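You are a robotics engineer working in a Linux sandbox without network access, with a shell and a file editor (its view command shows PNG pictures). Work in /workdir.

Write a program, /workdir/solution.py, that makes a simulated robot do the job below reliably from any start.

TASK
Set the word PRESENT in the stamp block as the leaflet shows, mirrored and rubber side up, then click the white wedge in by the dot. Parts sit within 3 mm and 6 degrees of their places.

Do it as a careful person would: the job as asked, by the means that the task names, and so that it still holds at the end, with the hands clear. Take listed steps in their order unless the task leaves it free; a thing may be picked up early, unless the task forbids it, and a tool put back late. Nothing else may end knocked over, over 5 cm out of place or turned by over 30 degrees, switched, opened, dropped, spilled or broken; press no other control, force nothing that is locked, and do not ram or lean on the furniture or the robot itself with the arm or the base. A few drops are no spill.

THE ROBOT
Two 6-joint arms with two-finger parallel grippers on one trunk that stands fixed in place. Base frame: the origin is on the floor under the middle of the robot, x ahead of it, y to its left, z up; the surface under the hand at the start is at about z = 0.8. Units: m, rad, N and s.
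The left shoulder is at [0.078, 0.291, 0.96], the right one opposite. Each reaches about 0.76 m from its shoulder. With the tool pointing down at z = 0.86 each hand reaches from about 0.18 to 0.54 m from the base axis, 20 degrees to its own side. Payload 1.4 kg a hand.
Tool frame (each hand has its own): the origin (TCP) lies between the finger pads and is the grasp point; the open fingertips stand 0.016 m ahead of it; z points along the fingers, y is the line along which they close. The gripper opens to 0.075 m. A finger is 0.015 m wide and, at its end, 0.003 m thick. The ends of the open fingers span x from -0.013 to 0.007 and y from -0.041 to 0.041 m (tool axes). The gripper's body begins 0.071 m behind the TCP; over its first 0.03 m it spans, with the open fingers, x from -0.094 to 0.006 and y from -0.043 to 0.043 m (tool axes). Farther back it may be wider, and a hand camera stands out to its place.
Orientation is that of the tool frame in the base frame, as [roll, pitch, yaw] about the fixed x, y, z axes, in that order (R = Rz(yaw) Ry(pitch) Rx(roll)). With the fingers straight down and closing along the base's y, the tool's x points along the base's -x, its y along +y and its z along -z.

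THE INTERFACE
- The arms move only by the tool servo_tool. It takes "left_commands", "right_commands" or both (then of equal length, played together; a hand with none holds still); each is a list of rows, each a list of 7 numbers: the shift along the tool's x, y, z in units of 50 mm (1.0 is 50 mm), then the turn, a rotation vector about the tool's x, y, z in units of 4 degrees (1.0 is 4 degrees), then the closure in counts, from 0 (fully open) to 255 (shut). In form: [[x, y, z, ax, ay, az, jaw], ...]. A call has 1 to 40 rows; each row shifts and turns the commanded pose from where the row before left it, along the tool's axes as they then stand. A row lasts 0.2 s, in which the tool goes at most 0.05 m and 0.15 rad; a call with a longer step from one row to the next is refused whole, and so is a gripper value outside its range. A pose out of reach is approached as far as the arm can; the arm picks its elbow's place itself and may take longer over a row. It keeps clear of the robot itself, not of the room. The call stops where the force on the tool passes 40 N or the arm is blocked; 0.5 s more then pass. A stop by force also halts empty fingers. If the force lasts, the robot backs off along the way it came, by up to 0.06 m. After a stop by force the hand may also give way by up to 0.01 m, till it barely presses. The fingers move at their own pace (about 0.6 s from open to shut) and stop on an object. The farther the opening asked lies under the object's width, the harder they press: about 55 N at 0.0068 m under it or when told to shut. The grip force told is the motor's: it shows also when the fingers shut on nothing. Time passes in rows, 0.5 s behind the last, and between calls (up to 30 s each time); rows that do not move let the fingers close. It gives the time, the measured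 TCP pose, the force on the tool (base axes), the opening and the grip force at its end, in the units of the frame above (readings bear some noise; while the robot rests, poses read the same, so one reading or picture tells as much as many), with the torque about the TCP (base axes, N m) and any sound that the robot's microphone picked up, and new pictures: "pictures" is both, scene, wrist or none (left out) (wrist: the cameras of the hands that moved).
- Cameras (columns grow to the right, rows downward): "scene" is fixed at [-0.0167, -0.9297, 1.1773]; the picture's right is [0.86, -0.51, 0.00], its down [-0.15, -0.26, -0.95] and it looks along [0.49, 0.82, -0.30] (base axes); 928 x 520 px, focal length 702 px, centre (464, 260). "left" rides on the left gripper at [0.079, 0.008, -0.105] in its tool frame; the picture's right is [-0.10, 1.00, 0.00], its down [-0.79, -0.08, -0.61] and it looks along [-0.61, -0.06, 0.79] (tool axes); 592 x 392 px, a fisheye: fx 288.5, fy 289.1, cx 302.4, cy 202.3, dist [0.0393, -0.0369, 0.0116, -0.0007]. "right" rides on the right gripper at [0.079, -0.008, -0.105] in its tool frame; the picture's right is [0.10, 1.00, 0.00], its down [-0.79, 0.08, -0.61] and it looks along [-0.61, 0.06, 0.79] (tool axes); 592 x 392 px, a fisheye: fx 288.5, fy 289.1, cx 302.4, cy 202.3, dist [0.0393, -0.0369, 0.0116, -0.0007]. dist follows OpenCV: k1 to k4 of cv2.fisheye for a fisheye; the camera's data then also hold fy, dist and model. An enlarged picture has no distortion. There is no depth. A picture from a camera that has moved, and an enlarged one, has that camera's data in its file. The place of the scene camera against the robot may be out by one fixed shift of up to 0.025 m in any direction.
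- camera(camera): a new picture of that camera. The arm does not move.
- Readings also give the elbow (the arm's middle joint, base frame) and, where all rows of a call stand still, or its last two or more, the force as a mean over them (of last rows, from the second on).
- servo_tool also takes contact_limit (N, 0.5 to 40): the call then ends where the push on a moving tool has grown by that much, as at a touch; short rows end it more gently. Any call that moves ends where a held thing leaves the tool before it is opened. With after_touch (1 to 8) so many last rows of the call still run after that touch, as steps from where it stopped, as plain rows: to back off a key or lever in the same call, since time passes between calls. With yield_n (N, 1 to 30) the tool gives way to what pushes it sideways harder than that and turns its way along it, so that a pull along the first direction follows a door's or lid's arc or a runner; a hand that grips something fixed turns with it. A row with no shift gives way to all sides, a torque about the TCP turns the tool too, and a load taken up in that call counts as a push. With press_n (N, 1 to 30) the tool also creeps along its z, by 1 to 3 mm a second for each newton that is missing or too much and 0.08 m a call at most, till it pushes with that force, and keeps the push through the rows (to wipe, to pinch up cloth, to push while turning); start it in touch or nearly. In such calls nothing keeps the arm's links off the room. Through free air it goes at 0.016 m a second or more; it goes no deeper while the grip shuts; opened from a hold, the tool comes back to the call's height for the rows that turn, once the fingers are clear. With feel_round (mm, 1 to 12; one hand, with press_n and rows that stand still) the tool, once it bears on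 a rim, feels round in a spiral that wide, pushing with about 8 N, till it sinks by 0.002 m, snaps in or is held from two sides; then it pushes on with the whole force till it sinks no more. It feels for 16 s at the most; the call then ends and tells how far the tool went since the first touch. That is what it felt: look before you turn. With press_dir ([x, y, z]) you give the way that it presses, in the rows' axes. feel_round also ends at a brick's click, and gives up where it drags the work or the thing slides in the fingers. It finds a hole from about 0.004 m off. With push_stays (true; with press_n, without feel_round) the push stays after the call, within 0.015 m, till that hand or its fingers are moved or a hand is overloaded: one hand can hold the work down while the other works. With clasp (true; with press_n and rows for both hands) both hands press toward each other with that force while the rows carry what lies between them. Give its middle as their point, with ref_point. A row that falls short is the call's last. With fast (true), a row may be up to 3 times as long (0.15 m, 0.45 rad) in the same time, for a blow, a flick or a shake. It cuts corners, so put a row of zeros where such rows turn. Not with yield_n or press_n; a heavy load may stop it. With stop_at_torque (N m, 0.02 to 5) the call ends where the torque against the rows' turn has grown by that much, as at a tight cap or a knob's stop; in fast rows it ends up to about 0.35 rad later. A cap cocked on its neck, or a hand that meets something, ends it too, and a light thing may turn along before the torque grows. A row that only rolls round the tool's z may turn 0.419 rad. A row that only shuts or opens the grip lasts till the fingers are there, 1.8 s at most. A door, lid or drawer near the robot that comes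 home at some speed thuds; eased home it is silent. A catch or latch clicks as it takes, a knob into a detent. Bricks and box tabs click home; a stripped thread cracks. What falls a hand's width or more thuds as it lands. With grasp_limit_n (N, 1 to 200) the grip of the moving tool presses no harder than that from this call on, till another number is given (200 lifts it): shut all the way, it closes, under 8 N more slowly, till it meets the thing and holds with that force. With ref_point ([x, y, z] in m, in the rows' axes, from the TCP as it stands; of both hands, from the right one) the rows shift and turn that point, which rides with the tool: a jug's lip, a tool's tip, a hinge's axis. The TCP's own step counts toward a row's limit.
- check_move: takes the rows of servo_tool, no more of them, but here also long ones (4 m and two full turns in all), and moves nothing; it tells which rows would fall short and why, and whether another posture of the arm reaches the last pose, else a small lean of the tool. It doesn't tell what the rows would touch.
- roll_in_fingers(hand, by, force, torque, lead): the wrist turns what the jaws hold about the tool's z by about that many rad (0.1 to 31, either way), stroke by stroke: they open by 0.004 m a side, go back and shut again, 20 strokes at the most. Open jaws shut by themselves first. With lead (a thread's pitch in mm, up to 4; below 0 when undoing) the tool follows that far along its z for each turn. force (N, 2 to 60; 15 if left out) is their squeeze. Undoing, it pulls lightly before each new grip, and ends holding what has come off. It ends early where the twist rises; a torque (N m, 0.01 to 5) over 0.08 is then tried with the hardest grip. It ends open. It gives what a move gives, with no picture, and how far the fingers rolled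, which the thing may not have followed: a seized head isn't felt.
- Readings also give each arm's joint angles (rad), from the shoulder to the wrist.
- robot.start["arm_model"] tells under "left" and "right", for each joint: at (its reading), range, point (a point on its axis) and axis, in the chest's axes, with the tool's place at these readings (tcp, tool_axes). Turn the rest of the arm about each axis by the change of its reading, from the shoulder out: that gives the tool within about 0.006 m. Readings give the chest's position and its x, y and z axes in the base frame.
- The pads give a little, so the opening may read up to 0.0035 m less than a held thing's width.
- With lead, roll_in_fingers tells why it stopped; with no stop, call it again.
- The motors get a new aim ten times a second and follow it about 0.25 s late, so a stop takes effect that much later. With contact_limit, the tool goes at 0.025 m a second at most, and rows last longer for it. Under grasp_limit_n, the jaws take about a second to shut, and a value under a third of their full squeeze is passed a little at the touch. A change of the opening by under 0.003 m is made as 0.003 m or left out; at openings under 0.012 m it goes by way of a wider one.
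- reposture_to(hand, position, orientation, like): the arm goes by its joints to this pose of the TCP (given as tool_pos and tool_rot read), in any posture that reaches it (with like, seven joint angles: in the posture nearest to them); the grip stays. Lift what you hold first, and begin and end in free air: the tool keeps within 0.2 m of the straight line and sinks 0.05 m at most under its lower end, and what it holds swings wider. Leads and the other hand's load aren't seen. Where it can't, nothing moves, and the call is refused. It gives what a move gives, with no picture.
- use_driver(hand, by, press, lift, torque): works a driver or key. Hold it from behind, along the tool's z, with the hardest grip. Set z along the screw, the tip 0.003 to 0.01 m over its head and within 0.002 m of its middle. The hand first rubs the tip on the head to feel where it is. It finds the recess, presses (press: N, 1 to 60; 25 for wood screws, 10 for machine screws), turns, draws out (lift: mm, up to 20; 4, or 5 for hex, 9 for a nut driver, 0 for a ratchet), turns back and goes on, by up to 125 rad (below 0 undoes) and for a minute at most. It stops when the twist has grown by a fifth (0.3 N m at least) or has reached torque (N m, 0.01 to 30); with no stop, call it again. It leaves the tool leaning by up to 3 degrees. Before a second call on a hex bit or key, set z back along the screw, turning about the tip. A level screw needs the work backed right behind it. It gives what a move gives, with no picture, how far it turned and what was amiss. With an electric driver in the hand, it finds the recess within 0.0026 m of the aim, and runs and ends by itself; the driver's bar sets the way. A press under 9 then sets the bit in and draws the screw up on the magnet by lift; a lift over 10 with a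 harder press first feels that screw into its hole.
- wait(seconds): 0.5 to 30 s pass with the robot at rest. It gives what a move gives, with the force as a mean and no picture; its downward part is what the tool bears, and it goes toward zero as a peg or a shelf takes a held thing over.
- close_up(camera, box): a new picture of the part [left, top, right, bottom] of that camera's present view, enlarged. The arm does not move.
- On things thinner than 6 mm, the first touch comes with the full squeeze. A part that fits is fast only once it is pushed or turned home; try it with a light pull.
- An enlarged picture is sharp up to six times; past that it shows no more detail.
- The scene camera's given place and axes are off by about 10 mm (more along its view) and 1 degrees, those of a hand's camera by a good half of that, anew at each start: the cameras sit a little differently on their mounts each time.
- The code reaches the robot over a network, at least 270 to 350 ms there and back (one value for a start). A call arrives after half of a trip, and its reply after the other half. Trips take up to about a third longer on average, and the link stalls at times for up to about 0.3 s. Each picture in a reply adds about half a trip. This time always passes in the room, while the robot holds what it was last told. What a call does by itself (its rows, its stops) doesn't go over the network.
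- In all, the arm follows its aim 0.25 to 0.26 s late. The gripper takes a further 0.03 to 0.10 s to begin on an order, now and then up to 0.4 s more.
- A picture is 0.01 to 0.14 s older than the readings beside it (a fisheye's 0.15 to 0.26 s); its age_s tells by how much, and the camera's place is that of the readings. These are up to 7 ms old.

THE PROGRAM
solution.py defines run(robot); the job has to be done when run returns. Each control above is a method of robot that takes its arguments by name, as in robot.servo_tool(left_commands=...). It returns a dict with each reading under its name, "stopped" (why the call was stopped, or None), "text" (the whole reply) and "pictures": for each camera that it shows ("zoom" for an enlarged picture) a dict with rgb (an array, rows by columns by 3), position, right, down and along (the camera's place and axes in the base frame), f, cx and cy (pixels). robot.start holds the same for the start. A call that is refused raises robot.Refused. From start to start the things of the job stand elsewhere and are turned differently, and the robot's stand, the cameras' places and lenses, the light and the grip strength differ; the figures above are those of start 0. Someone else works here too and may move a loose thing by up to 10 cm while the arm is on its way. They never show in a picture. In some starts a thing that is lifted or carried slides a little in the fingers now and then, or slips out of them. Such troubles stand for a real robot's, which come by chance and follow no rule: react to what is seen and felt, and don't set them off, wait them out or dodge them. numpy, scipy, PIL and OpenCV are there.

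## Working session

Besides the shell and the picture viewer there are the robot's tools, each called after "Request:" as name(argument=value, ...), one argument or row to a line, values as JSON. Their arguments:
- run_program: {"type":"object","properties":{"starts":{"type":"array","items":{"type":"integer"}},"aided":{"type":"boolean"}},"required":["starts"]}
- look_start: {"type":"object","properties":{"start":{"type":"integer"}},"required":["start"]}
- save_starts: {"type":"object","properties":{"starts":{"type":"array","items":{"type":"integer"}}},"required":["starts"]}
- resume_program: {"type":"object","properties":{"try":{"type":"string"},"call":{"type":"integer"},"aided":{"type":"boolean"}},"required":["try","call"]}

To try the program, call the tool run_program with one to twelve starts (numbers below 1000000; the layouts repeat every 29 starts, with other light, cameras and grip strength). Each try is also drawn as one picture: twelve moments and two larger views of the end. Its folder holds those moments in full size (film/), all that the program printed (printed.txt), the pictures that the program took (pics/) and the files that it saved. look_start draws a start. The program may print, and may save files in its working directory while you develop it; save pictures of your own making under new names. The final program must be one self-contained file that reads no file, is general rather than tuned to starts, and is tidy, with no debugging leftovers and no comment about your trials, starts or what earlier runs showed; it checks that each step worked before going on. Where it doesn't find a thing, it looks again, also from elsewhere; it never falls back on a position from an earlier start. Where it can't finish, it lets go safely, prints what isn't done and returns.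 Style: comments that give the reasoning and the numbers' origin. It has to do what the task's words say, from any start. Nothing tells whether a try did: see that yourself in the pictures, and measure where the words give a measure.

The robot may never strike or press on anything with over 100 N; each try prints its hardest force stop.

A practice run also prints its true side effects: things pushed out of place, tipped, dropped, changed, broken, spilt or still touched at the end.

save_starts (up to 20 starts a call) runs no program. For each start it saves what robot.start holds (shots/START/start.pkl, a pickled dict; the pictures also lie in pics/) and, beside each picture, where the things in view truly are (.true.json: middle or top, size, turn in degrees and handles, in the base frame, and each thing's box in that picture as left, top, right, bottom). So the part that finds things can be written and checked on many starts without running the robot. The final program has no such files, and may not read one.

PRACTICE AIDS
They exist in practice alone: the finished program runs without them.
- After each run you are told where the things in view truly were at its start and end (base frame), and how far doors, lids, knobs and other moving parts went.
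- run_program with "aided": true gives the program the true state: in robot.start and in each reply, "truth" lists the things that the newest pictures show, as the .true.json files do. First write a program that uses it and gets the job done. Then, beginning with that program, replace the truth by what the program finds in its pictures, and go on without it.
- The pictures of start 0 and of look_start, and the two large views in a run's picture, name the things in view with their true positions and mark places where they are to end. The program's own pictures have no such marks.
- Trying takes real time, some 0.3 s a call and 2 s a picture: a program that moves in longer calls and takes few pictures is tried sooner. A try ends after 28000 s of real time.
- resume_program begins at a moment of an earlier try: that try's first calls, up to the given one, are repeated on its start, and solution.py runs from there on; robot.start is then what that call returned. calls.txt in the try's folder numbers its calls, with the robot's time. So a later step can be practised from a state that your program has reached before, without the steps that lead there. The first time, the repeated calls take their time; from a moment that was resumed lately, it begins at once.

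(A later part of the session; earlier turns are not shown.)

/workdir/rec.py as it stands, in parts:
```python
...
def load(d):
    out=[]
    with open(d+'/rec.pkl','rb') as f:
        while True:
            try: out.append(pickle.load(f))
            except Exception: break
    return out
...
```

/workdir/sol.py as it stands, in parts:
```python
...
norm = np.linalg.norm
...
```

```bash
cd /workdir && sed -n 271,520p src/9_job.py; cat build.py; cat state.py; cat lg.sh; cat gp.py
```

```text
            alike = [pair for pair in found if difference(part, pair[1], pose(part.pose[:3, :3], pair[1][:3, 3])) < 0.003]
            score, T = (alike + [pair for pair in found if pair[0] > score + 0.1] + [(score, T)])[0]
        log("check", part.name, "%.2f" % score, "%.1f" % (difference(part, T, part.pose) * 1e3), describe(T, part), show(zoom, part, T))
        if difference(part, T, part.pose) > 0.008 or score < 0.45:
            raise Setback(f"the {part.name} is not as it was")
        part.pose = T

    def check_load(self):
        """Finds how the held part sits in the fingers now, and gives its pose."""
        hand = self.hand
        part, held = hand.load
        if hand.is_empty():
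            raise Setback(f"the {part.name} has slipped out")
        view = self.look()
        zoom = hand.enlarge(view, (hand.tool @ held)[:3, 3], 0.06)
        score, now = locate_held(zoom, part, hand.tool, held, self.solids(part))
        log("load", part.name, "%.2f" % score, ((now - held)[:3, 3] * 1e3).round(1), (untwist(now @ inv(held))[4] * 1e3).round(), describe(hand.tool @ now, part), show(zoom, part, hand.tool @ now))
        if score > 0.4:
            hand.load = (part, now)
        return hand.tool @ hand.load[1]

    def pick(self, plan):
        hand, part = self.hand, plan.part
        hand.jaw = plan.width + SPARE_OPENING
        hand.travel(hand.solve(pose(p=0.03 * UP) @ plan.tool()), self.room())
        self.check_place(part)
        hand.straight(pose(p=0.022 * UP) @ plan.tool())
        hand.straight(plan.tool())
        self.check_place(part)
        hand.settle(plan.tool(), (0.0015, 0.0015, 0.0012), tries=3)
        held = inv(hand.tool) @ part.pose
        hand.set_jaw(plan.width - 0.009)           # the full squeeze
        log("grip", part.name, "%.1f of %.1f" % (hand.opening * 1e3, plan.width * 1e3), hand.reply[hand.side + "_grip_force"])
        if not -0.0045 < hand.opening - plan.width < 0.002:
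            raise Setback(f"the grip on the {part.name} missed")
        # The pads centre the part and turn its faces parallel to them.
        squaring = twist(np.r_[0, 0, 0, np.cross(held[:3, :3] @ plan.turn[:, 1], (0, 1, 0)) * plan.square])
        hand.load, part.pose = (part, pose(squaring[:3, :3] @ held[:3, :3], held[:3, 3] * [1, 0, 1])), None
        hand.rise(0.03)
        self.check_load()

    def let_go(self):
        """Opens the fingers a little and draws them straight up."""
        hand = self.hand
        if hand.load:
            (part, held), hand.load = hand.load, None
            part.pose, part.detail = part.settled(flattened(hand.tool @ held)), 0
        hand.set_jaw(hand.opening + 0.012)
        hand.rise(0.035)

    def carry(self, T):
        hand = self.hand
        hand.travel(hand.solve(T @ inv(hand.load[1])), self.room())

    def put_down(self, T):
        hand = self.hand
        self.carry(pose(p=0.022 * UP) @ T)
        before = hand.load[1]
        self.check_load()
        part, held = hand.load
        T = part.settled(T @ inv(before) @ held)   # a slip in the fingers must not turn the hand
        hand.straight(T @ inv(held))
        hand.settle(T @ inv(held), (0.004, 0.004, 0.001), tries=2)
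        self.let_go()

    def recover(self):
        """Frees the hand: what it still holds goes down where there is room."""
        hand = self.hand
        for attempt in range(6):
            try:
                if hand.load and hand.is_empty():
                    hand.load[0].lost, hand.load = True, None
                if not hand.load:
                    return self.let_go()
                hand.rise(0.025)
                self.check_load()
                (part, held), room = hand.load, self.room()
                tips = Rotation.from_rotvec(np.outer(rad([0, 90, -90]), hand.tool[:3, 1])).as_matrix()
                faces = np.array([flattened(pose(R) @ hand.tool @ held)[:3, :3] for R in tips])
                R = (rot(2, rad(np.arange(0, 360, 15)))[:, None] @ faces).reshape(-1, 1, 3, 3)
                poses = part.settled(pose(R, free_places(room)).reshape(-1, 4, 4))
                costs = hand.strain(poses @ inv(held), room, hand.opening + 0.01) + poses[:, 2, 2] * -0.5
                return self.put_down(poses[np.argsort(costs)[3 * attempt]])
            except Setback as setback:
                log("RECOVER", setback)
        raise Setback("the hand could not be freed")

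    # ----- The slot

    def place_of(self, part):
        """The y of a part's middle in the finished row."""
        widths = [2 * other.half[0] for other in self.word[:self.word.index(part)]]
        return SLOT_Y - sum(widths) - part.half[0]

    def entry_of(self, part):
        """The y at which a part goes in: a little short of the row, or midway in what is left."""
        end = min([SLOT_Y] + [other.pose[1, 3] - other.half[0] for other in self.word if other.seated])
        return end - part.half[0] - min(INSERT_GAP, (end + SLOT_Y) / 2 - part.half[0])

    def stands_in_row(self, part):
        """Whether the part stands in the slot the right way round, near enough for the next to
        push it home. The wedge need not be down yet."""
        x, y, z = part.pose[:3, 3]
        upright = min(difference(part, part.pose, pose(goal[:3, :3], part.pose[:3, 3])) for goal in slot_poses(part, 0))
        return upright < 0.003 and abs(x) < 0.003 and z < part.half[2] - 0.003 and y > self.place_of(part) - 0.005

    def seat(self, part):
        """Notes that the part is in the row, and has pushed the earlier ones along."""
        part.seated = True
        short = np.clip(self.place_of(part) - part.pose[1, 3] - 0.002, 0, None)
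        for other in self.word[:self.word.index(part) + 1]:
            if other.colour:
                y = max(self.place_of(other) - short, -1 if other is part else other.pose[1, 3])
                other.pose = pose(rot(2, -np.pi / 2), (0, y, SLOT_Z + other.half[2]))

    def insert(self, goal):
        """Lowers the held part into the slot at goal, and slides a stamp up to the row."""
        hand, part = self.hand, self.hand.load[0]

        def tool(T):
            return T @ inv(hand.load[1])

        def foot(T):
            return apply(T, [-part.half[2] * UP])[0]

        self.carry(pose(p=(INSERT_DEPTH + 0.022) * UP) @ goal)
        self.check_load()
        over = pose(p=(INSERT_DEPTH + 0.003) * UP) @ goal
        hand.straight(tool(pose(p=0.016 * UP) @ over))
        for attempt in range(3):
            hand.straight(tool(over))
            for _ in range(4):
                hand.settle(tool(over), (0.0006, 0.0012, 0.0015), foot(hand.load[1]), tries=3)
                T = self.check_load()
                miss, turn = foot(T) - foot(over), untwist(T @ inv(over))[3:]
                log("over", (miss * 1e3).round(1), np.degrees(turn).round(1))
                # The slot has 0.6 mm of play a side, and a stamp's foot a chamfer of 1.2 mm.
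                if (np.abs(miss) < (0.0009, 0.002, 0.003)).all() and norm(turn) < rad(2.5):
                    break
            hand.straight(tool(goal), 0.004)
            hand.settle(tool(goal), (0.01, 0.01, 0.0015), foot(hand.load[1]), tries=2)
            T = self.check_load()
            log("down", ((foot(T) - foot(goal)) * 1e3).round(1), np.degrees(untwist(T @ inv(goal))[3:]).round(1), hand.reply[hand.side + "_force"])
            if foot(T)[2] < -0.003:
                break
        else:
            raise Setback(f"the {part.name} does not go into the slot")
        for push in (0.002, 0.0045, 0.007) * bool(part.colour):
            end = pose(goal[:3, :3], (0, self.place_of(part) + push, goal[2, 3]))
            hand.straight(tool(end), 0.004)
            lag = end[1, 3] - (hand.tool @ hand.load[1])[1, 3]
            log("slid", push, "lag %.1f" % (lag * 1e3), hand.reply[hand.side + "_force"])
            if lag > 0.002:                        # more than in free air: it has met the row
                break
        y = min((hand.tool @ hand.load[1])[1, 3], self.place_of(part))
        self.let_go()
        part.pose = pose(goal[:3, :3], (0, y, SLOT_Z + part.half[2]))
        for hand in self.hands:
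            hand.doubt_base()

    def check_seat(self, part):
        """Looks, from where the hand has let go, whether the part stands as it was put."""
        zoom, solids = self.hand.enlarge(self.look(), part.pose[:3, 3], 0.07), self.solids(part)
        starts = [pose(p=(0, shift, 0)) @ part.pose for shift in (0, -0.003, 0.003)]
        prior = firmness((0.001, 0.01, 0.0005 if part.colour else 0.003, 0.01, 0.01, 0.03))
        poses = [fit_part([zoom], part, start, lambda _: start, prior, solids) for start in starts]
        score, T = max(((merit([zoom], part, T, solids), T) for T in poses), key=lambda pair: pair[0])
        rival = max((other for other, A in locate([zoom], part, T[:3, 3], 10, solids) if difference(part, A, T) > 0.006), default=0)
        log("seat", part.name, "%.2f rival %.2f" % (score, rival), describe(T, part), show(zoom, part, T))
        part.pose = T
        return score > max(SURE, rival) and self.stands_in_row(part)

    def set_part(self, part):
        tried = []
        for _ in range(14):
            try:
                self.inspect(part)
                if self.stands_in_row(part):
                    return self.seat(part)
                plan = Plan(self.hands, part, self.entry_of(part), [self.room(part, hand) for hand in self.hands], tried)
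                log("plan", part.name, "%.2f" % plan.cost, plan.hand.side, plan.turn[:, 1], "tilt %.0f" % tilt_of(plan.tool()[:3, :3]))
                if not np.isfinite(plan.cost):
                    raise Setback(f"no grasp reaches the {part.name}")
                tried.append((plan.hand, plan.tool()[:3, :3]))
                self.use(plan.hand)
                self.pick(plan)
                tried.clear()
                cost, direct, T = plan.destination(self.hand.load[1], self.room())
                log("destination", "%.2f" % cost, direct, describe(T), "tilt %.0f" % tilt_of((T @ inv(self.hand.load[1]))[:3, :3]))
                if not np.isfinite(cost):
                    raise Setback(f"the {part.name} sits badly in the fingers")
                if not direct:
                    self.put_down(T)
                    continue
                self.insert(T)
                if self.check_seat(part):
                    return self.seat(part)
            except Setback as setback:
                log("SETBACK", setback)
                self.recover()
        raise Setback(f"the {part.name} could not be set")

    def press_wedge(self):
        wedge = self.wedge
        options = []
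        for hand in self.hands:
            R = attitude(*grid(np.arange(-180, 180, 15), (0, -5, 5), [0]).T[:2])
            top = np.array([0, self.place_of(wedge) - 0.0015, SLOT_Z + 2 * wedge.half[2]])
            tools = pose(R, top - R @ [0, 0, 0.016])
            costs = hand.strain(tools, self.room(wedge, hand), 0.0) + 0.7 * (hand is not self.hand) + np.abs(tilt_of(R)) / 20
            options.append((costs.min(), hand, tools[costs.argmin()]))
        cost, hand, tool = min(options, key=lambda option: option[0])
        log("press", cost, hand.side, describe(tool))
        self.use(hand)
        hand.jaw = 0.0
        hand.travel(hand.solve(pose(p=0.025 * UP) @ tool), self.room())
        self.look()
        hand.straight(pose(p=0.008 * UP) @ tool)
        self.look()
        hand.settle(pose(p=0.008 * UP) @ tool, (0.001, 0.001, 0.002))
        for force in (6, 14, 22, 30):
            hand.send([hand.command] * 12, press_n=force)
            log("pressed", force, apply(hand.tool, [[0, 0, 0.016]])[0] * 1e3, hand.reply[hand.side + "_force"], hand.reply["text"].split("chest axes")[1][50:])
            hand.picture()
            log(describe(wedge.pose, wedge))
            if "click" in hand.reply["text"]:
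                break
        hand.rest()
        hand.jaw = 0.0
        hand.rise(0.04)
        hand.set_jaw(0.04)
        self.check_seat(wedge)

    def do(self):
        self.survey()
        for part in self.word:
            self.set_part(part)
        self.press_wedge()
        self.hand.travel(self.hand.home, self.room())


def run(robot):
    Job(robot).do()
import glob,sys,re
s='\n\n'.join(open(f).read().rstrip('\n')+'\n' for f in sorted(glob.glob('/workdir/src/*.py')))
open('/workdir/sol.py','w').write(s+'\nfrom devlog import log,describe,show\n')
def strip(s):
    out=[];depth=0
    for l in s.split('\n'):
        if depth or l.lstrip().startswith('log('):
            depth+=l.count('(')-l.count(')'); continue
        out.append(l)
    return '\n'.join(out)
if 'final' in sys.argv: open('/workdir/solution.py','w').write(strip(s))
if 'dev' in sys.argv:
    open('/workdir/solution.py','w').write(s+"\nimport sys\nsys.path.insert(0,'/workdir')\nfrom devlog import log,describe,show\nimport rec,devlog\ndevlog.S=globals()\nrun=rec.wrap(run)\n")
"""state.get(run,n,old) -> Job (of the present sol.py) in the state that the recorded try had after call n"""
import rec,devlog,importlib,pickle,os,sol,numpy as np
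def get(run,n,old=None):
    old=old or 'sol_'+run[:3]
    f='/tmp/state_%s_%d.pkl'%(run,n)
    if not os.path.exists(f):
        O=importlib.import_module(old); r=rec.Replay('/workdir/runs/'+run,n); devlog.QUIET[0]=True; J=O.Job(r)
        import contextlib,io
        with contextlib.redirect_stdout(io.StringIO()):
            try: J.do()
            except r.End as e: pass
            except O.Setback: pass
        devlog.QUIET[0]=False
        hs=[{k:v for k,v in vars(h).items() if k not in('robot','load')} for h in J.hands]
        d=dict(hands=hs,load=[h.load and (J.parts.index(h.load[0]),h.load[1]) for h in J.hands],cur=J.hands.index(J.hand),leaflet=J.leaflet,
               parts=[{k:getattr(p,k) for k in('pose','lost','detail','seated')} for p in J.parts],start=r.start,true=dict(rec.TRUE))
        pickle.dump(d,open(f,'wb'))
    d=pickle.load(open(f,'rb')); rec.TRUE.update(d['true'])
    class R: start=d['start']
    J=sol.Job(R)
    for p,v in zip(J.parts,d['parts']): vars(p).update(v)
    for h,v,l in zip(J.hands,d['hands'],d['load']): vars(h).update(v); h.load=l and (J.parts[l[0]],l[1])
    J.hand=J.hands[d['cur']]; J.leaflet=d['leaflet']
    return J
#!/bin/sh
# lg.sh RUN from to [extra grep -v pattern]
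awk -v a=$2 -v b=$3 '{n=substr($1,2)+0} n>=a&&n<=b' runs/$1/log.txt | grep -v -e settle -e "  place" -e "head pan[^m]*$" -e "${4:-zzzz}" | cut -c1-170
# gp.py cols scale run:call ... -> m1.png
import rec,sys,cv2,numpy as np
from mont import mont
ims=[];C={}
for a in sys.argv[3:]:
    d,k=a.split(':'); d=d if 'start' in d else sorted(__import__('glob').glob('runs/*_start'+d))[-1][5:]
    if d not in C: C={d:rec.load('runs/'+d)}
    p=list(rec.decode(C[d][int(k)][2])['pictures'].values())[0]; ims.append(np.ascontiguousarray(p['rgb'][:,:,::-1]))
mont(ims,int(sys.argv[1]),'m1.png',float(sys.argv[2]),sys.argv[3:])
```

```bash
cd /workdir && cat rec.py devlog.py; cat w9.py; cat u5.py; ls runs; nproc; free -m
```

```text
"""dev wrapper: logs every call+reply (pictures by file reference) and redirects prints to log.txt"""
import pickle,sys,os,glob,time,numpy as np,cv2,traceback
NOW=[0,0.]; TRUE={}; LIMIT=[1300]
STD=('stopped','text','t','truth','pictures','taken')
def note(r):
    if 'truth' in r and r.get('pictures'):
        TRUE['all']=r['truth']
        for t in r['truth']:
            if t['name']=='stamp block': TRUE['B']=(np.array(t['centre'])+[0,0,.012],t['yaw'])
    odd={k:v for k,v in r.items() if k not in STD and not k.startswith(('left_','right_','chest','head pan','stops so')) and 'times; it' not in k and 'joints allow' not in k}
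    if odd or r.get('stopped'): print('[%d] ODD'%NOW[0],r.get('stopped'),odd)
class Rec:
    def __init__(s,robot):
        s._r=robot; s.start=robot.start; s.Refused=robot.Refused; s._f=open('rec.pkl','wb'); s._n=0; s.n=0
        s._dump('start',{},robot.start)
    def _dump(s,name,kw,r):
        r=dict(r); pics={}
        for k,p in r.get('pictures',{}).items():
            p=dict(p); p['rgb']=cv2.imencode('.png',p['rgb'],[cv2.IMWRITE_PNG_COMPRESSION,1])[1]; pics[k]=p
        r['pictures']=pics
        pickle.dump((name,kw,r),s._f); s._f.flush()
    def note(s,**kw): pickle.dump(('note',kw,{'pictures':{}}),s._f)
    def __getattr__(s,name):
        f=getattr(s._r,name)
        def g(**kw):
            s.n+=1
            try: r=f(**kw)
            except s.Refused as e:
                s._dump(name,kw,{'refused':str(e)}); print('REFUSED',name,e); raise
            NOW[0]=s.n; NOW[1]=r.get('t',NOW[1]); s._dump(name,kw,r); note(r)
            if NOW[1]>LIMIT[0]: raise RuntimeError('dev time limit')
            return r
        return g
def load(d):
    out=[]
    with open(d+'/rec.pkl','rb') as f:
        while True:
            try: out.append(pickle.load(f))
            except Exception: break
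    return out
def decode(r):
    r=dict(r); r['pictures']={k:dict(p,rgb=cv2.imdecode(p['rgb'],1)) for k,p in r['pictures'].items()}; return r
def wrap(fn):
    def run(robot):
        out=sys.stdout; sys.stdout=open('log.txt','w',buffering=1); t=time.time(); c=time.process_time()
        try: fn(Rec(robot))
        except Exception: traceback.print_exc(file=sys.stdout); print(traceback.format_exc()[-600:],file=out)
        finally:
            print('real %.0f s, cpu %.0f s, %d MB'%(time.time()-t,time.process_time()-c,__import__('resource').getrusage(0).ru_maxrss/1e3)); sys.stdout.close(); sys.stdout=out
            print(''.join(open('log.txt').readlines()[-2:])[-300:])
    return run

class Replay:
    """plays a recorded try back to the program"""
    class Refused(Exception): pass
    class End(BaseException): pass
    def __init__(s,d,stop=10**9):
        s.L=[x for x in load(d) if x[0]!='note']; s.start=decode(s.L[0][2]); s.n=0; s.stop=stop
    def __getattr__(s,name):
        def g(**kw):
            s.n+=1
            if s.n>=len(s.L) or s.n>s.stop: raise s.End('end')
            n,k,r=s.L[s.n]
            if n!=name: raise s.End('diverged at %d: %s for %s'%(s.n,name,n))
            if 'refused' in r: raise s.Refused(r['refused'])
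            NOW[0]=s.n; NOW[1]=r.get('t',NOW[1]); note(r); return decode(r)
        return g
import numpy as np,cv2,os,rec
np.set_printoptions(precision=3,suppress=True,linewidth=200)
S=None; N=[0]; QUIET=[False]; DIR=['dbg']
def sol():
    if S: return S
    import sol; return vars(sol)
def log(*a):
    if not QUIET[0]: print('[%d %.0f]'%(rec.NOW[0],rec.NOW[1]),*a)
def describe(T,part=None):
    yaw,tilt=np.degrees(np.arctan2(T[1,0],T[0,0])),np.degrees(np.arccos(T[2,2].clip(-1,1)))
    s='(%.1f %.1f %.1f) yaw %.0f tilt %.0f'%(*(T[:3,3]*1e3),yaw,tilt)
    if part is not None and rec.TRUE.get('B') is not None:
        B,by=rec.TRUE['B']; a=np.radians(-90-by); R=np.array([[np.cos(a),-np.sin(a),0],[np.sin(a),np.cos(a),0],[0,0,1]])
        tt=[(R@(np.array(t['centre'])-B),t) for t in rec.TRUE['all'] if t['name'].startswith(part.colour+' letter' if part.colour else 'locking')]
        if tt:
            c,t=min(tt,key=lambda p:np.linalg.norm(p[0]-T[:3,3])); s+=' ERR %s dyaw %.0f ttilt %d'%(((T[:3,3]-c)*1e3).round(1),(yaw-t['yaw']-np.degrees(a)+180)%360-180,t['tilt'])
    return s
def show(V,part,T,size=.028,px=280):
    if QUIET[0]: return ''
    s=sol(); c=V.pixels(T[None,:3,3])[0]; r=V.scale(T[:3,3])*size*1e3; k=px/2/r
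    im=cv2.warpAffine(V.rgb,np.array([[k,0,px/2-k*c[0]],[0,k,px/2-k*c[1]]]),(px,px),flags=cv2.INTER_CUBIC).clip(0,255).astype(np.uint8)[:,:,::-1].copy()
    for u in V.pixels(s['apply'](T,part.edges[s['shown_edges'](V,part,T,[])[0],:3])): cv2.circle(im,tuple(int(a*16) for a in (u-c)*k+px/2),16,(255,0,255),-1,cv2.LINE_AA,4)
    F=s['FIXTURE']; P=F.edges[np.isin(F.names,('slot','rim')),:3]
    for u in V.pixels(P[V.sees(P,F.solids)]): cv2.circle(im,tuple(int(a*16) for a in np.clip((u-c)*k+px/2,-99,999)),14,(0,255,0),-1,cv2.LINE_AA,4)
    os.makedirs(DIR[0],exist_ok=True)
    import sys,pickle; fr=sys._getframe(1); J=fr.f_locals.get('self')
    with open(DIR[0]+'/cases.pkl','ab') as f: pickle.dump(dict(n=rec.NOW[0],kind=fr.f_code.co_name,name=part.name,colour=part.colour,T=T,pose=V.pose,fingers=V.fingers,board=V.board_colour,tool=J.hand.tool,side=J.hand.side,held=J.hand.load and J.hand.load[1],prior=part.pose,solids=J.solids(part),base=J.hand.base),f)
    cv2.imwrite('%s/%04d.jpg'%(DIR[0],rec.NOW[0]),im); return ''
import pickle,glob,numpy as np
from sol import *
np.set_printoptions(precision=2,suppress=True,linewidth=200)
D=[]
for f in sorted(glob.glob('/tmp/moves_010*')):
  A=pickle.load(open(f,'rb'))
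  for side in ('left','right'): D.append([m for m in A if m['side']==side and m['step'] and not m['o'] and (m['n']<290 or '21' not in f)])
def ev(half,mid0,gain,cart=0):
    E=[]
    for M in D:
        mid=mid0.copy(); b=np.zeros(6)
        for m in M:
            q=m['q0'].copy(); side=m['side']
            for c in m['cmds']: q=np.clip(q,c-mid-half,c-mid+half)
            free=('insert' not in m['fr'] or (m['tool'][2,3]>0.0275)) and 'put_down' not in m['fr']
            P,Q=fk(side,q),fk(side,m['q']); e=np.r_[Q[:3,3]-P[:3,3],Rotation.from_matrix(Q[:3,:3]@P[:3,:3].T).as_rotvec()]
            if not free or norm(e[:3])>.008: continue
            if 'straight' in m['fr'] or 'settle' in m['fr']: E.append(e-b)
            mid+=gain*(q-m['q']).clip(-.015,.015); b+=cart*(e-b)
    E=np.array(E)*1e3; return len(E),np.sqrt((E**2).mean(0)),E.mean(0)
print('old',ev(LAG,LAG_MIDDLE,0))
H=np.array([4.5,15.3,9,9.5,10,6.8])/1e3; M0=np.array([0,-2,0,0,0,0])/1e3
for g in (0,.1,.2,.35,.5,.7,1): print(g,ev(H,M0,g))
for g in (.2,.4,.7): print('cart',g,ev(H,M0,0,g))
for k in range(6):
  for s in(.8,1.2): h=H.copy(); h[k]*=s; print(k,s,ev(h,M0,.35)[1])
import pickle,time,sys,data,glob
from sol import *
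import sol
from devlog import *
class R: pass
def poses_of(part,t,B):
    c=np.array(t['centre'])-B; out=[]
    tilt=rad(t['tilt']); h=t['foot_top_z'][1]-t['foot_top_z'][0]
    for ax,sg in product((0,1),(1,-1)):
        T=pose(rot(2,rad(t['yaw']))@rot(ax,sg*tilt),c); z=apply(T,part.skin)[:,2]
        out.append((abs(np.ptp(z)-h)+abs(part.settled(T)[2,3]-c[2]),T))
    return part.settled(min(out,key=lambda p:p[0])[1])
def setup(s):
    st=pickle.load(open(f'shots/{s}/start.pkl','rb')); r=R(); r.start=st; J=Job(r); B=data.block(s); TR=data.truth(s)
    for h in J.hands: h.base=pose(p=-B); h.joints=h.home
    L=[t for t in TR if 'leaflet' in t['name']]
    J.leaflet=pose(rot(2,rad(L[0]['yaw']+90)),np.r_[(np.array(L[0]['centre'])-B)[:2],TABLE_Z]) if L else pose(rot(2,rad(2 if s==2 else -1)),(-.003,-.487 if s==2 else -.48,TABLE_Z))
    TR.sort(key=lambda t:t['centre'][1])
    for p in J.parts:
        tt=[t for t in TR if t['name'].startswith(p.colour+' letter' if p.colour else 'locking')]
        if tt: p.pose=poses_of(p,tt[0],B); TR.remove(tt[0])
    return J,B
if __name__=='__main__':
  for s in (list(map(int,sys.argv[1:])) or range(29)):
    J,B=setup(s); out=[]; t0=time.time()
    for p in J.word:
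        if p.pose is None: out.append(p.name+'?'); continue
        y=J.place_of(p); seq=''
        for k in range(5):
            P=Plan(J.hands,p,y-(.005 if p.colour else .0006),[J.room(p,h) for h in J.hands],[])
            if k==0: c0=P.cost
            if not np.isfinite(P.cost): seq+='!'; break
            h=P.hand; T=P.tool(); g=h.clearances(h.solve(T),J.room(p,h),P.width+SPARE_OPENING).min()
            held=inv(T)@p.pose; c,direct,D=P.destination(held,J.room(p,h))
            seq+='%s%+d>%+d'%(h.side[0]+'D'*(not P.square)+('[%.0f]'%(g*1e3) if g<.002 else ''),tilt_of(T[:3,:3]),tilt_of((D@inv(held))[:3,:3]))
            if direct: break
            p.pose=p.settled(flattened(D))
        p.pose=pose(rot(2,-np.pi/2),(0,y,SLOT_Z+p.half[2]))
        out+=['%s %.1f %s'%(p.name[0],c0,seq)]*int(c0>2.9 or '[' in seq or not p.colour)
    print(s,B[:2],' | '.join(out),'%.0fs'%(time.time()-t0),flush=True)
002_start1
004_start2
005_start9
006_start0
006_start17
006_start9
007_start0
007_start1
007_start11
007_start17
007_start2
007_start3
007_start7
007_start9
008_start0
008_start9
009_start4
009_start9
010_start0
010_start1
010_start12
010_start18
010_start2
010_start20
010_start21
010_start5
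2
               total        used        free      shared  buff/cache   available
Mem:            3984         346        3581          13         287        3638
Swap:              0           0           0
```

```bash
cd /workdir && ./lg.sh 010_start5 0 150 | head -150
```

```text
[11 12] leaflet [-0.018 -0.473] 1.1928774759860596
[11 12]   adopt T 0.58 (-43.8 -153.7 -12.0) yaw 38 tilt 0 ERR [ 1.2 -0.7 -0. ] dyaw -5 ttilt 0
[11 12]   adopt E 0.54 (-13.8 214.7 -11.0) yaw 77 tilt 7 ERR [ 1.2 -2.3  1. ] dyaw -5 ttilt 0
[11 12]   adopt E 0.54 (-111.2 -54.9 -12.0) yaw 8 tilt 0 ERR [ 1.8 -0.9 -0. ] dyaw 3 ttilt 0
[11 12]   adopt R 0.63 (-110.9 74.3 -11.7) yaw 153 tilt 5 ERR [ 2.1 -0.7  0.3] dyaw -3 ttilt 0
[11 12]   adopt P 0.53 (-49.4 141.6 -12.0) yaw -56 tilt 0 ERR [ 1.6 -1.4 -0. ] dyaw -0 ttilt 0
[11 12]   adopt L 0.62 (-90.5 -0.3 -12.0) yaw 86 tilt 0 ERR [ 1.5 -0.3 -0. ] dyaw -179 ttilt 0
[11 12]   adopt A 0.49 (-88.2 188.9 -12.0) yaw -79 tilt 0 ERR [ 1.8 -1.1 -0. ] dyaw -1 ttilt 0
[13 20]   adopt E 0.66 (-112.0 -54.8 -12.0) yaw 8 tilt 0 ERR [ 1.  -0.8 -0. ] dyaw 3 ttilt 0
[13 20]   adopt R 0.71 (-112.6 74.5 -12.1) yaw 157 tilt 0 ERR [ 0.4 -0.5 -0.1] dyaw 1 ttilt 0
[13 20]   adopt P 0.58 (-50.0 143.1 -12.0) yaw -57 tilt 0 ERR [ 1.   0.1 -0. ] dyaw -1 ttilt 0
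[13 20]   adopt L 0.66 (-91.4 -0.8 -12.0) yaw 85 tilt 0 ERR [ 0.6 -0.8 -0. ] dyaw -180 ttilt 0
[14 20]   adopt wedge 0.60 (58.3 -89.8 -17.0) yaw -165 tilt 90 ERR [ 3.3 -1.8 -0. ] dyaw -90 ttilt 90
[17 28]   adopt T 0.67 (-45.2 -153.4 -12.0) yaw 43 tilt 0 ERR [-0.2 -0.4 -0. ] dyaw -0 ttilt 0
[17 28]   adopt N 0.52 (51.7 -226.0 -12.0) yaw -2 tilt 5 ERR [ 1.7 -1.   0. ] dyaw -2 ttilt 0
[17 28]   adopt S 0.64 (10.3 -229.7 -12.0) yaw -165 tilt 0 ERR [ 1.3 -1.7 -0. ] dyaw -180 ttilt 0
[19 31]   adopt T 0.73 (-44.8 -152.9 -12.1) yaw 43 tilt 0 ERR [ 0.2  0.1 -0.1] dyaw -0 ttilt 0
[19 31]   adopt N 0.58 (51.4 -225.2 -12.0) yaw -4 tilt 0 ERR [ 1.4 -0.2 -0. ] dyaw -4 ttilt 0
[19 31]   adopt S 0.64 (9.8 -228.4 -12.1) yaw 16 tilt 0 ERR [ 0.8 -0.4 -0.1] dyaw 1 ttilt 0
[19 31]   adopt E 0.66 (-113.5 -53.5 -12.0) yaw 6 tilt 0 ERR [-0.5  0.5 -0. ] dyaw 1 ttilt 0
[20 31] inspect T right 0.90 rival 0.78 (-44.6 -152.5 -12.0) yaw 43 tilt 0 ERR [ 0.4  0.5 -0. ] dyaw -0 ttilt 0 
[20 31] plan T 0.68 right [0. 1. 0.] tilt -15
[23 37] check T 0.91 0.6 (-44.9 -152.3 -11.9) yaw 44 tilt 0 ERR [0.1 0.7 0.1] dyaw 1 ttilt 0 
[27 41] check T 0.88 0.3 (-44.9 -152.1 -11.9) yaw 43 tilt 0 ERR [0.1 0.9 0.1] dyaw 0 ttilt 0 
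[28 43] grip T 21.0 of 22.0 48.1
[31 45] load T 0.72 [-0.   0.3 -0. ] -2.0 (-46.4 -151.3 15.7) yaw 44 tilt 0 ERR [ 0.6  0.7 -0.3] dyaw -0 ttilt 0 
[31 45] destination 0.60 True (0.0 52.6 5.5) yaw -90 tilt 0 tilt -15
[33 52]   gone P [-0.05   0.143 -0.012]
[34 52] load T 0.72 [-0.1  0.  -0. ] 1.0 (1.9 49.1 37.0) yaw -90 tilt 0 ERR [ 0.9 -0.9  0. ] dyaw 0 ttilt 1 
[38 55] load T 0.72 [-0.  0.  0.] 1.0 (-0.6 53.3 15.9) yaw -90 tilt 0 ERR [ 0.4 -0.7 -0.1] dyaw 0 ttilt 0 
[38 55] over [-0.6  0.7  0.9] [0.1 0.  0.2]
[40 58]   adopt L 0.71 (-92.4 -0.6 -12.0) yaw -96 tilt 0 ERR [-0.4 -0.6 -0. ] dyaw -1 ttilt 0
[41 58] load T 0.73 [-0. -0.  0.] -2.0 (0.1 53.7 6.7) yaw -90 tilt 0 ERR [ 0.1 -0.3 -0.3] dyaw 0 ttilt 0 
[41 58] down [0.1 1.1 1.2] [-0.1  0.   0.2] [-0.5, -0.5, 1.8]
[42 61] slid 0.002 lag 1.2 [-2.1, -1.5, 0.7]
[43 62] slid 0.0045 lag 3.6 [-1.5, -2.4, 1.3]
[46 65]   adopt T 0.55 (-1.6 62.3 11.4) yaw -90 tilt 0 ERR [-1.6  2.3  9.4] dyaw -0 ttilt 0
[47 65] seat T 0.70 rival 0.85 (-1.0 61.7 11.3) yaw -90 tilt 0 ERR [-1.   1.7  9.3] dyaw -0 ttilt 0 
[50 69] inspect T right 0.85 rival 0.72 (0.3 58.8 2.9) yaw -90 tilt 4 ERR [ 0.3 -1.2  0.9] dyaw -0 ttilt 0 
[52 74]   gone N [ 0.051 -0.225 -0.012]
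[52 74]   gone S [ 0.01  -0.228 -0.012]
[52 74]   adopt N 0.52 (52.5 -225.3 -11.6) yaw 180 tilt 13 ERR [ 2.5 -0.3  0.4] dyaw 180 ttilt 0
[53 74] inspect N right 0.80 rival 0.64 (50.4 -225.0 -12.0) yaw 179 tilt 0 ERR [ 0.4 -0.  -0. ] dyaw 179 ttilt 0 
[53 74] plan N 0.31 right [ 0. -1.  0.] tilt -0
[55 80]   adopt S 0.61 (9.3 -228.7 -12.1) yaw 15 tilt 0 ERR [ 0.3 -0.7 -0.1] dyaw 0 ttilt 0
[56 80] check N 0.83 0.2 (50.4 -225.1 -12.0) yaw 180 tilt 0 ERR [ 0.4 -0.1  0. ] dyaw 180 ttilt 0 
[60 84] check N 0.75 0.6 (50.9 -224.9 -12.1) yaw 180 tilt 0 ERR [ 0.9  0.1 -0.1] dyaw 180 ttilt 0 
[63 90] grip N 21.0 of 22.0 49.6
[66 91] load N 0.89 [1.3 0.3 0.6] 12.0 (51.6 -226.1 16.1) yaw 180 tilt 1 ERR [ 0.6 -0.1  0.1] dyaw 180 ttilt 0 
[66 91] destination 0.31 True (0.0 33.1 5.5) yaw -90 tilt 0 tilt 1
[69 97] load N 0.84 [ 0.1 -0.2 -0.1] 4.0 (-1.4 34.5 36.7) yaw -89 tilt 0 ERR [ 0.6  0.5 -0.3] dyaw 180 ttilt 1 
[76 104] load N 0.83 [ 0.1 -0.  -0. ] 2.0 (-1.6 32.2 12.7) yaw -90 tilt 0 ERR [ 0.4 -0.8 -1.3] dyaw -180 ttilt 1 
[76 104] over [-1.7 -0.9 -2.3] [-0.3  0.4  0.2]
[81 108] load N 0.84 [ 0.   0.  -0.1] 0.0 (-0.3 33.9 13.6) yaw -90 tilt 0 ERR [ 0.7 -0.1 -0.4] dyaw -180 ttilt 1 
[81 108] over [-0.4  0.8 -1.4] [0.1 0.  0.2]
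[85 112] load N 0.77 [ 0.   0.  -0.1] -1.0 (-0.5 33.4 5.7) yaw -90 tilt 0 ERR [ 0.5  0.4 -0.3] dyaw 180 ttilt 1 
[85 112] down [-0.5  0.2  0.2] [-0.1  0.  -0. ] [0.5, 0.5, 0.7]
[86 115] slid 0.002 lag 1.3 [-6.1, -4.3, -1.6]
[87 116] slid 0.0045 lag 2.8 [-4.7, -4.5, -1.1]
[90 120]   adopt N 0.53 (0.3 41.5 4.0) yaw -92 tilt 14 ERR [0.3 2.5 2. ] dyaw 179 ttilt 0
[91 120] seat N 0.65 rival 0.79 (-0.1 41.9 4.0) yaw -91 tilt 14 ERR [-0.1  2.9  2. ] dyaw -180 ttilt 0 
[93 124]   adopt P 0.51 (-51.0 143.8 -12.0) yaw -64 tilt 0 ERR [-0.   0.8 -0. ] dyaw -8 ttilt 0
[94 124] inspect N right 0.80 rival 0.62 (-0.0 39.7 2.9) yaw 90 tilt 0 ERR [-0.   0.7  0.9] dyaw 1 ttilt 0 
[97 133]   adopt E 0.74 (-15.0 217.5 -12.1) yaw 84 tilt 0 ERR [ 0.   0.5 -0.1] dyaw 2 ttilt 0
[98 133] inspect E left 0.91 rival 0.78 (-16.2 218.2 -11.9) yaw 82 tilt 0 ERR [-1.2  1.2  0.1] dyaw -0 ttilt 0 
[98 133] plan E 2.16 right [0. 1. 0.] tilt 25
[101 144]   adopt P 0.60 (-51.1 143.2 -12.1) yaw -57 tilt 0 ERR [-0.1  0.2 -0.1] dyaw -1 ttilt 0
[101 144]   adopt A 0.55 (-90.1 190.8 -12.0) yaw -78 tilt 0 ERR [-0.1  0.8 -0. ] dyaw 0 ttilt 0
[102 144] check E 0.79 1.3 (-15.0 218.3 -11.9) yaw 82 tilt 0 ERR [-0.   1.3  0.1] dyaw -0 ttilt 0 
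[106 147] check E 0.66 0.3 (-14.8 218.3 -11.8) yaw 82 tilt 0 ERR [0.2 1.3 0.2] dyaw 0 ttilt 0 
[110 154] grip E 20.6 of 22.0 59.5
[113 156] load E 0.78 [ 0.2  0.4 -0.2] 9.0 (-13.6 218.0 14.2) yaw 82 tilt 1 ERR [0.4 1.  0.2] dyaw 0 ttilt 0 
[113 156] destination 2.10 False (-110.0 -200.0 -12.0) yaw -90 tilt 0 tilt 26
[116 163] load E 0.85 [ 0.1 -0.  -0.1] 5.0 (-110.3 -197.7 12.7) yaw -90 tilt 0 ERR [ 2.7 -2.7 -1.3] dyaw -0 ttilt 1 
[121 176]   adopt E 0.72 (-111.7 -198.6 -12.1) yaw -89 tilt 0 ERR [ 0.3 -0.6 -0.1] dyaw 1 ttilt 0
[122 176] inspect E right 0.93 rival 0.81 (-112.0 -199.8 -12.0) yaw -89 tilt 0 ERR [-0.  -1.8  0. ] dyaw 1 ttilt 0 
[122 176] plan E 0.11 right [ 0. -1.  0.] tilt 15
[124 180]   gone S [ 0.009 -0.229 -0.012]
[125 180] check E 0.90 2.6 (-112.3 -197.3 -11.9) yaw -90 tilt 0 ERR [-0.3  0.7  0.1] dyaw 0 ttilt 0 
[129 184] check E 0.90 0.8 (-111.5 -197.4 -12.0) yaw -90 tilt 0 ERR [0.5 0.6 0. ] dyaw 0 ttilt 0 
[130 187] grip E 21.0 of 22.0 59.4
[133 188] load E 0.88 [-0.7  0.3 -0.8] 21.0 (-112.2 -196.7 18.7) yaw -90 tilt 1 ERR [-0.2  0.3 -0.3] dyaw -0 ttilt 1 
[133 188] destination 0.31 True (0.0 14.6 5.5) yaw -90 tilt 0 tilt 16
[136 193] load E 0.84 [ 0.1 -0.  -0. ] 3.0 (-6.4 14.2 31.5) yaw -90 tilt 1 ERR [-0.4  1.2 -0.5] dyaw 0 ttilt 2 
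[140 196] load E 0.79 [ 0.1 -0.  -0. ] 2.0 (-0.1 16.6 16.1) yaw -90 tilt 0 ERR [-0.1  0.6  0.1] dyaw 0 ttilt 2 
[140 196] over [-0.1  2.   1.1] [ 0.  -0.1  0. ]
[145 201] load E 0.83 [-0.   0.1 -0. ] -2.0 (0.9 14.9 13.3) yaw -90 tilt 0 ERR [-1.1  2.9 -0.7] dyaw -0 ttilt 2 
[145 201] over [ 0.9  0.3 -1.7] [ 0.1  0.  -0.2]
[148 203] load E 0.84 [-0.1 -0.1 -0. ] -4.0 (-0.3 12.3 14.6) yaw -90 tilt 0 ERR [-0.3  1.3 -0.4] dyaw -0 ttilt 1 
[148 203] over [-0.4 -2.2 -0.4] [ 0.1  0.1 -0. ]
heard: snap
real 2040 s, cpu 132 s, 371 MB
```

```bash
cd /workdir && cat > x1.py <<'EOF'
import rec,sys,glob,numpy as np
np.set_printoptions(precision=3,suppress=True)
for d in sorted(glob.glob('runs/%s_*'%sys.argv[1])):
    L=[x for x in rec.load(d) if x[0]!='note']; last={}; print(d,len(L))
    for n,(name,kw,r) in enumerate(L):
        if 'heard' in r: print('  ',n,'heard',r['heard'])
        if 'truth' not in r or not r.get('pictures'): continue
        tools=[np.array(r[s+'_tool_pos']) for s in('left','right')] if 'left_tool_pos' in r else None
        for t in r['truth']:
            k=t['name']; c=np.array(t['centre'])
            if k.startswith('red'): k+=str(t.get('id',''))
            if k in last and np.linalg.norm(c-last[k][0])>.004 and not k.startswith('red'):
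                if c[2]<.8245 and last[k][0][2]<.8245 or 'letter' not in k and 'wedge' not in k: print('  ',last[k][1],n,k,last[k][0],c,t.get('yaw'),t.get('tilt'))
            last[k]=(c,n)
EOF
python3 x1.py 010; python3 - <<'EOF'
import rec
L=rec.load('/workdir/runs/010_start5')
for n,(name,kw,r) in enumerate(L):
    if 'heard' in r: print(n,name,{k:v for k,v in kw.items() if 'commands' not in k},r['text']); print(r['truth'][:3]); break
EOF
```

```text
runs/010_start0 153
runs/010_start1 480
   468 heard snap
runs/010_start12 475
runs/010_start18 105
runs/010_start2 489
runs/010_start20 249
runs/010_start21 649
runs/010_start5 826
   814 heard snap
814 servo_tool {'press_n': 14} t: 1051.3
left_tool_pos: [0.236, 0.3292, 1.0314]
left_tool_rot: [-3.14, 0.152, 3.14]
left_force: [0.6, -0.7, 0.7]
left_mean force: [0.15, -0.13, -0.06]
left_torque: [0.02, 0.0, 0.0]
left_opening: 0.0749
left_grip_force: 0.1
left_joint angles: [-0.15, -0.302, 0.0, 1.859, 1.436, 1.546, -0.15]
left_elbow: [0.0021, 0.291, 1.2118]
right_tool_pos: [0.4585, -0.1718, 0.8576]
right_tool_rot: [-3.131, 0.012, 3.126]
right_force: [3.2, 0.6, 12.9]
right_mean force: [3.44, 1.18, 12.18]
right_torque: [-0.11, 0.09, 0.0]
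right_opening: 0.0
right_grip_force: 46.1
right_joint angles: [0.286, 0.805, 0.0, 1.185, 1.143, 1.585, 0.302]
right_elbow: [0.2619, -0.2409, 1.1431]
right joints allow a turn about the tool's z of: [1.745, -2.443]
chest position: [-0.0, 0.0001, 0.96]
chest axes: [[1.0, 0.0, 0.0002], [0.0, 1.0, -0.0001], [-0.0002, 0.0001, 1.0]]
heard: snap
[{'name': 'orange letter stamp', 'centre': [0.456, -0.05, 0.835], 'size': [0.018, 0.022, 0.024], 'yaw': -90.0, 'tilt': 0, 'foot_top_z': [0.823, 0.847]}, {'name': 'blue letter stamp', 'centre': [0.456, -0.069, 0.835], 'size': [0.021, 0.022, 0.024], 'yaw': 90.0, 'tilt': 0, 'foot_top_z': [0.823, 0.847]}, {'name': 'red letter stamp', 'centre': [0.456, -0.119, 0.835], 'size': [0.016, 0.022, 0.024], 'yaw': -90.0, 'tilt': 0, 'foot_top_z': [0.823, 0.847]}]
```

```bash
cd /workdir && cat cases.py; for s in 0 1 2 12 18 20 21 5; do echo == $s; grep -e "\] down" runs/010_start$s/log.txt | cut -c1-110 | head -14; done
```

```text
import pickle,rec,numpy as np,os,data
import sol
from sol import *
PARTS={c:Part(n,c,w) for n,c,w in WORD+SPARES}
def cases(run,kinds=None):
    d='/workdir/runs/'+run; L=rec.load(d); f=open(d+('/dbg2' if os.path.exists(d+'/dbg2') else '/dbg')+'/cases.pkl','rb'); B=data.block(int(run.split('start')[1]))
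    while True:
        try: c=pickle.load(f)
        except EOFError: return
        for k in range(c['n'],max(0,c['n']-3),-1):
            bl=[t for t in L[k][2].get('truth',[]) if t['name']=='stamp block']
            if bl: B=np.array(bl[0]['centre'])+[0,0,.012]; break
        if kinds and c['kind'] not in kinds: continue
        r=rec.decode(L[c['n']][2]); V=View(list(r['pictures'].values())[0],c['pose'],c['fingers']); V.board_colour=c['board']
        tt=[t for t in r.get('truth',[]) if t['name'].startswith(c['colour']+' letter' if c['colour'] else 'locking')]
        tt=[dict(t,c=np.array(t['centre'])-B) for t in tt]; c['truth']=min(tt,key=lambda t:norm(t['c']-c['T'][:3,3]),default=None)
        c['view']=V; c['part']=PARTS[c['colour']]; c['run']=run; yield c
== 0
[75 102] down [-0.4  0.1  0.6] [-0.  -0.   0.1] [1.1, 0.4, 1.9]
== 1
[49 70] down [-0.3 -0.5  1.6] [ 0.4 -0.   0.2] [4.5, 1.5, -0.1]
[164 261] down [-0.7 -2.4 -0.2] [ 1.1 -0.3 -0.2] [8.6, 2.7, 1.0]
[206 325] down [0.6 1.1 1.8] [0.  0.1 0.3] [1.1, -1.2, 1.9]
[244 371] down [1.7 0.1 6. ] [ 0.3 -0.6 -0. ] [2.6, 0.4, 6.8]
[255 382] down [3.4 1.8 5.9] [ 0.3 -0.9 -0.2] [-2.4, -1.2, 4.9]
[265 392] down [-0.   0.1 -0.1] [-0.4 -0.2  0. ] [0.5, 0.7, 0.0]
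[299 436] down [ 0.   0.2 -1.5] [ 0.   0.2 -0. ] [-1.0, -0.4, -0.8]
[339 486] down [3.5 1.  5.7] [ 0.3 -0.8  0. ] [4.3, 0.5, 5.9]
[350 498] down [1.5 0.6 6.5] [ 0.6 -0.4 -0. ] [-3.0, -0.5, 4.8]
[361 509] down [-0.1  0.4 -0.1] [ 0.  -0.2 -0.1] [3.9, 0.8, 0.9]
[457 664] down [ 1.3 -0.2  2.4] [ 0.2 -0.3 -0. ] [-0.4, 0.8, 2.0]
== 2
[79 111] down [1.3 0.9 6.6] [ 0.3 -0.6  0.2] [-5.7, -3.1, 2.0]
[99 132] down [ 0.1 -1.2  0.4] [-0.3 -0.   0. ] [3.4, 2.2, 0.6]
== 12
[55 75] down [ 1.6 -0.9  6.5] [-0.2 -0.6  0.1] [4.2, -1.8, 8.8]
[65 85] down [ 0.  -1.   0.9] [-0.4 -0.2 -0. ] [0.8, 0.7, 1.6]
[121 173] down [0.4 0.1 1.3] [-0.2  0.   0. ] [-0.4, -0.1, 0.4]
[156 219] down [0.5 0.7 1.7] [0.5 0.1 0. ] [1.1, -0.4, 1.2]
[195 281] down [-0.3  0.6 -0.4] [ 0.   0.4 -0.2] [-2.2, 0.6, 0.7]
[231 326] down [ 2.  -0.8  7.3] [-0.3 -0.6  0.2] [-1.4, 1.3, 6.0]
[240 336] down [-0.  -0.9 -0.3] [-0.  -0.1 -0. ] [1.1, 0.8, 0.7]
== 18
[71 104] down [0.3 1.9 0.7] [1.4 0.3 0.1] [3.3, -0.9, 0.7]
== 20
[71 105] down [ 0.5 -0.4  1.1] [ 0.1 -0.2 -0.1] [1.2, -0.5, 0.2]
[154 233] down [ 0.2 -0.2  1.3] [-0.2 -0.2  0.1] [0.3, 0.0, 1.6]
== 21
[53 78] down [2.3 1.6 6.6] [ 0.3 -0.5 -0.1] [3.6, 2.6, 5.2]
[62 87] down [1.4 2.  6.6] [ 0.3 -0.5  0.1] [-3.5, -4.2, 1.7]
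[84 108] down [-0.1  0.8 -0.5] [-0.1 -0.1 -0.1] [3.4, 2.3, 0.7]
[125 161] down [1.7 0.2 7.7] [ 1.1 -0.7  0. ] [-0.1, 0.3, 5.1]
[135 170] down [2.6 0.8 7.6] [ 0.5 -0.8  0.1] [-5.7, -5.5, 3.0]
[145 181] down [1.4 1.4 7.6] [ 0.3 -0.5 -0.2] [-3.7, -3.6, 4.0]
== 5
[41 58] down [0.1 1.1 1.2] [-0.1  0.   0.2] [-0.5, -0.5, 1.8]
[85 112] down [-0.5  0.2  0.2] [-0.1  0.  -0. ] [0.5, 0.5, 0.7]
[158 213] down [2.1 1.9 6.1] [ 0.1 -0.6 -0.1] [3.4, 1.2, 9.2]
[166 220] down [2.5 1.  6.2] [ 0.1 -0.5 -0.4] [1.4, -0.7, 8.6]
[175 229] down [2.  0.8 6.2] [ 0.3 -0.4  0. ] [-2.1, -0.2, 7.6]
[211 272] down [1.5 0.2 6.3] [-0.2 -0.3 -0.1] [1.2, 1.4, 9.8]
[217 278] down [-0.6 -1.1  1.5] [-0.1 -0.   0. ] [0.8, 0.5, 0.9]
[333 470] down [ 0.5 -3.4  2.3] [-11.3  -0.1   0.2] [-0.8, -0.4, -1.0]
[366 510] down [ 0.9 -1.5 -0.2] [-2.8  0.3 -0.2] [0.3, -0.1, 0.6]
[410 569] down [1.4 0.5 5.9] [ 0.  -0.3 -0.2] [1.8, 1.1, 9.1]
[430 588] down [3.3 1.  6. ] [-0.1 -0.5 -0.1] [1.6, 0.6, 8.7]
[440 598] down [2.6 2.  6.4] [ 0.3 -0.4 -0.4] [3.4, 1.6, 10.0]
[478 644] down [3.4 1.6 6.5] [ 0.3 -1.  -0. ] [1.5, 1.3, 9.6]
[484 650] down [-0.2 -0.6  1.4] [-0.4  0.6 -0. ] [-3.0, -0.2, 1.0]
```

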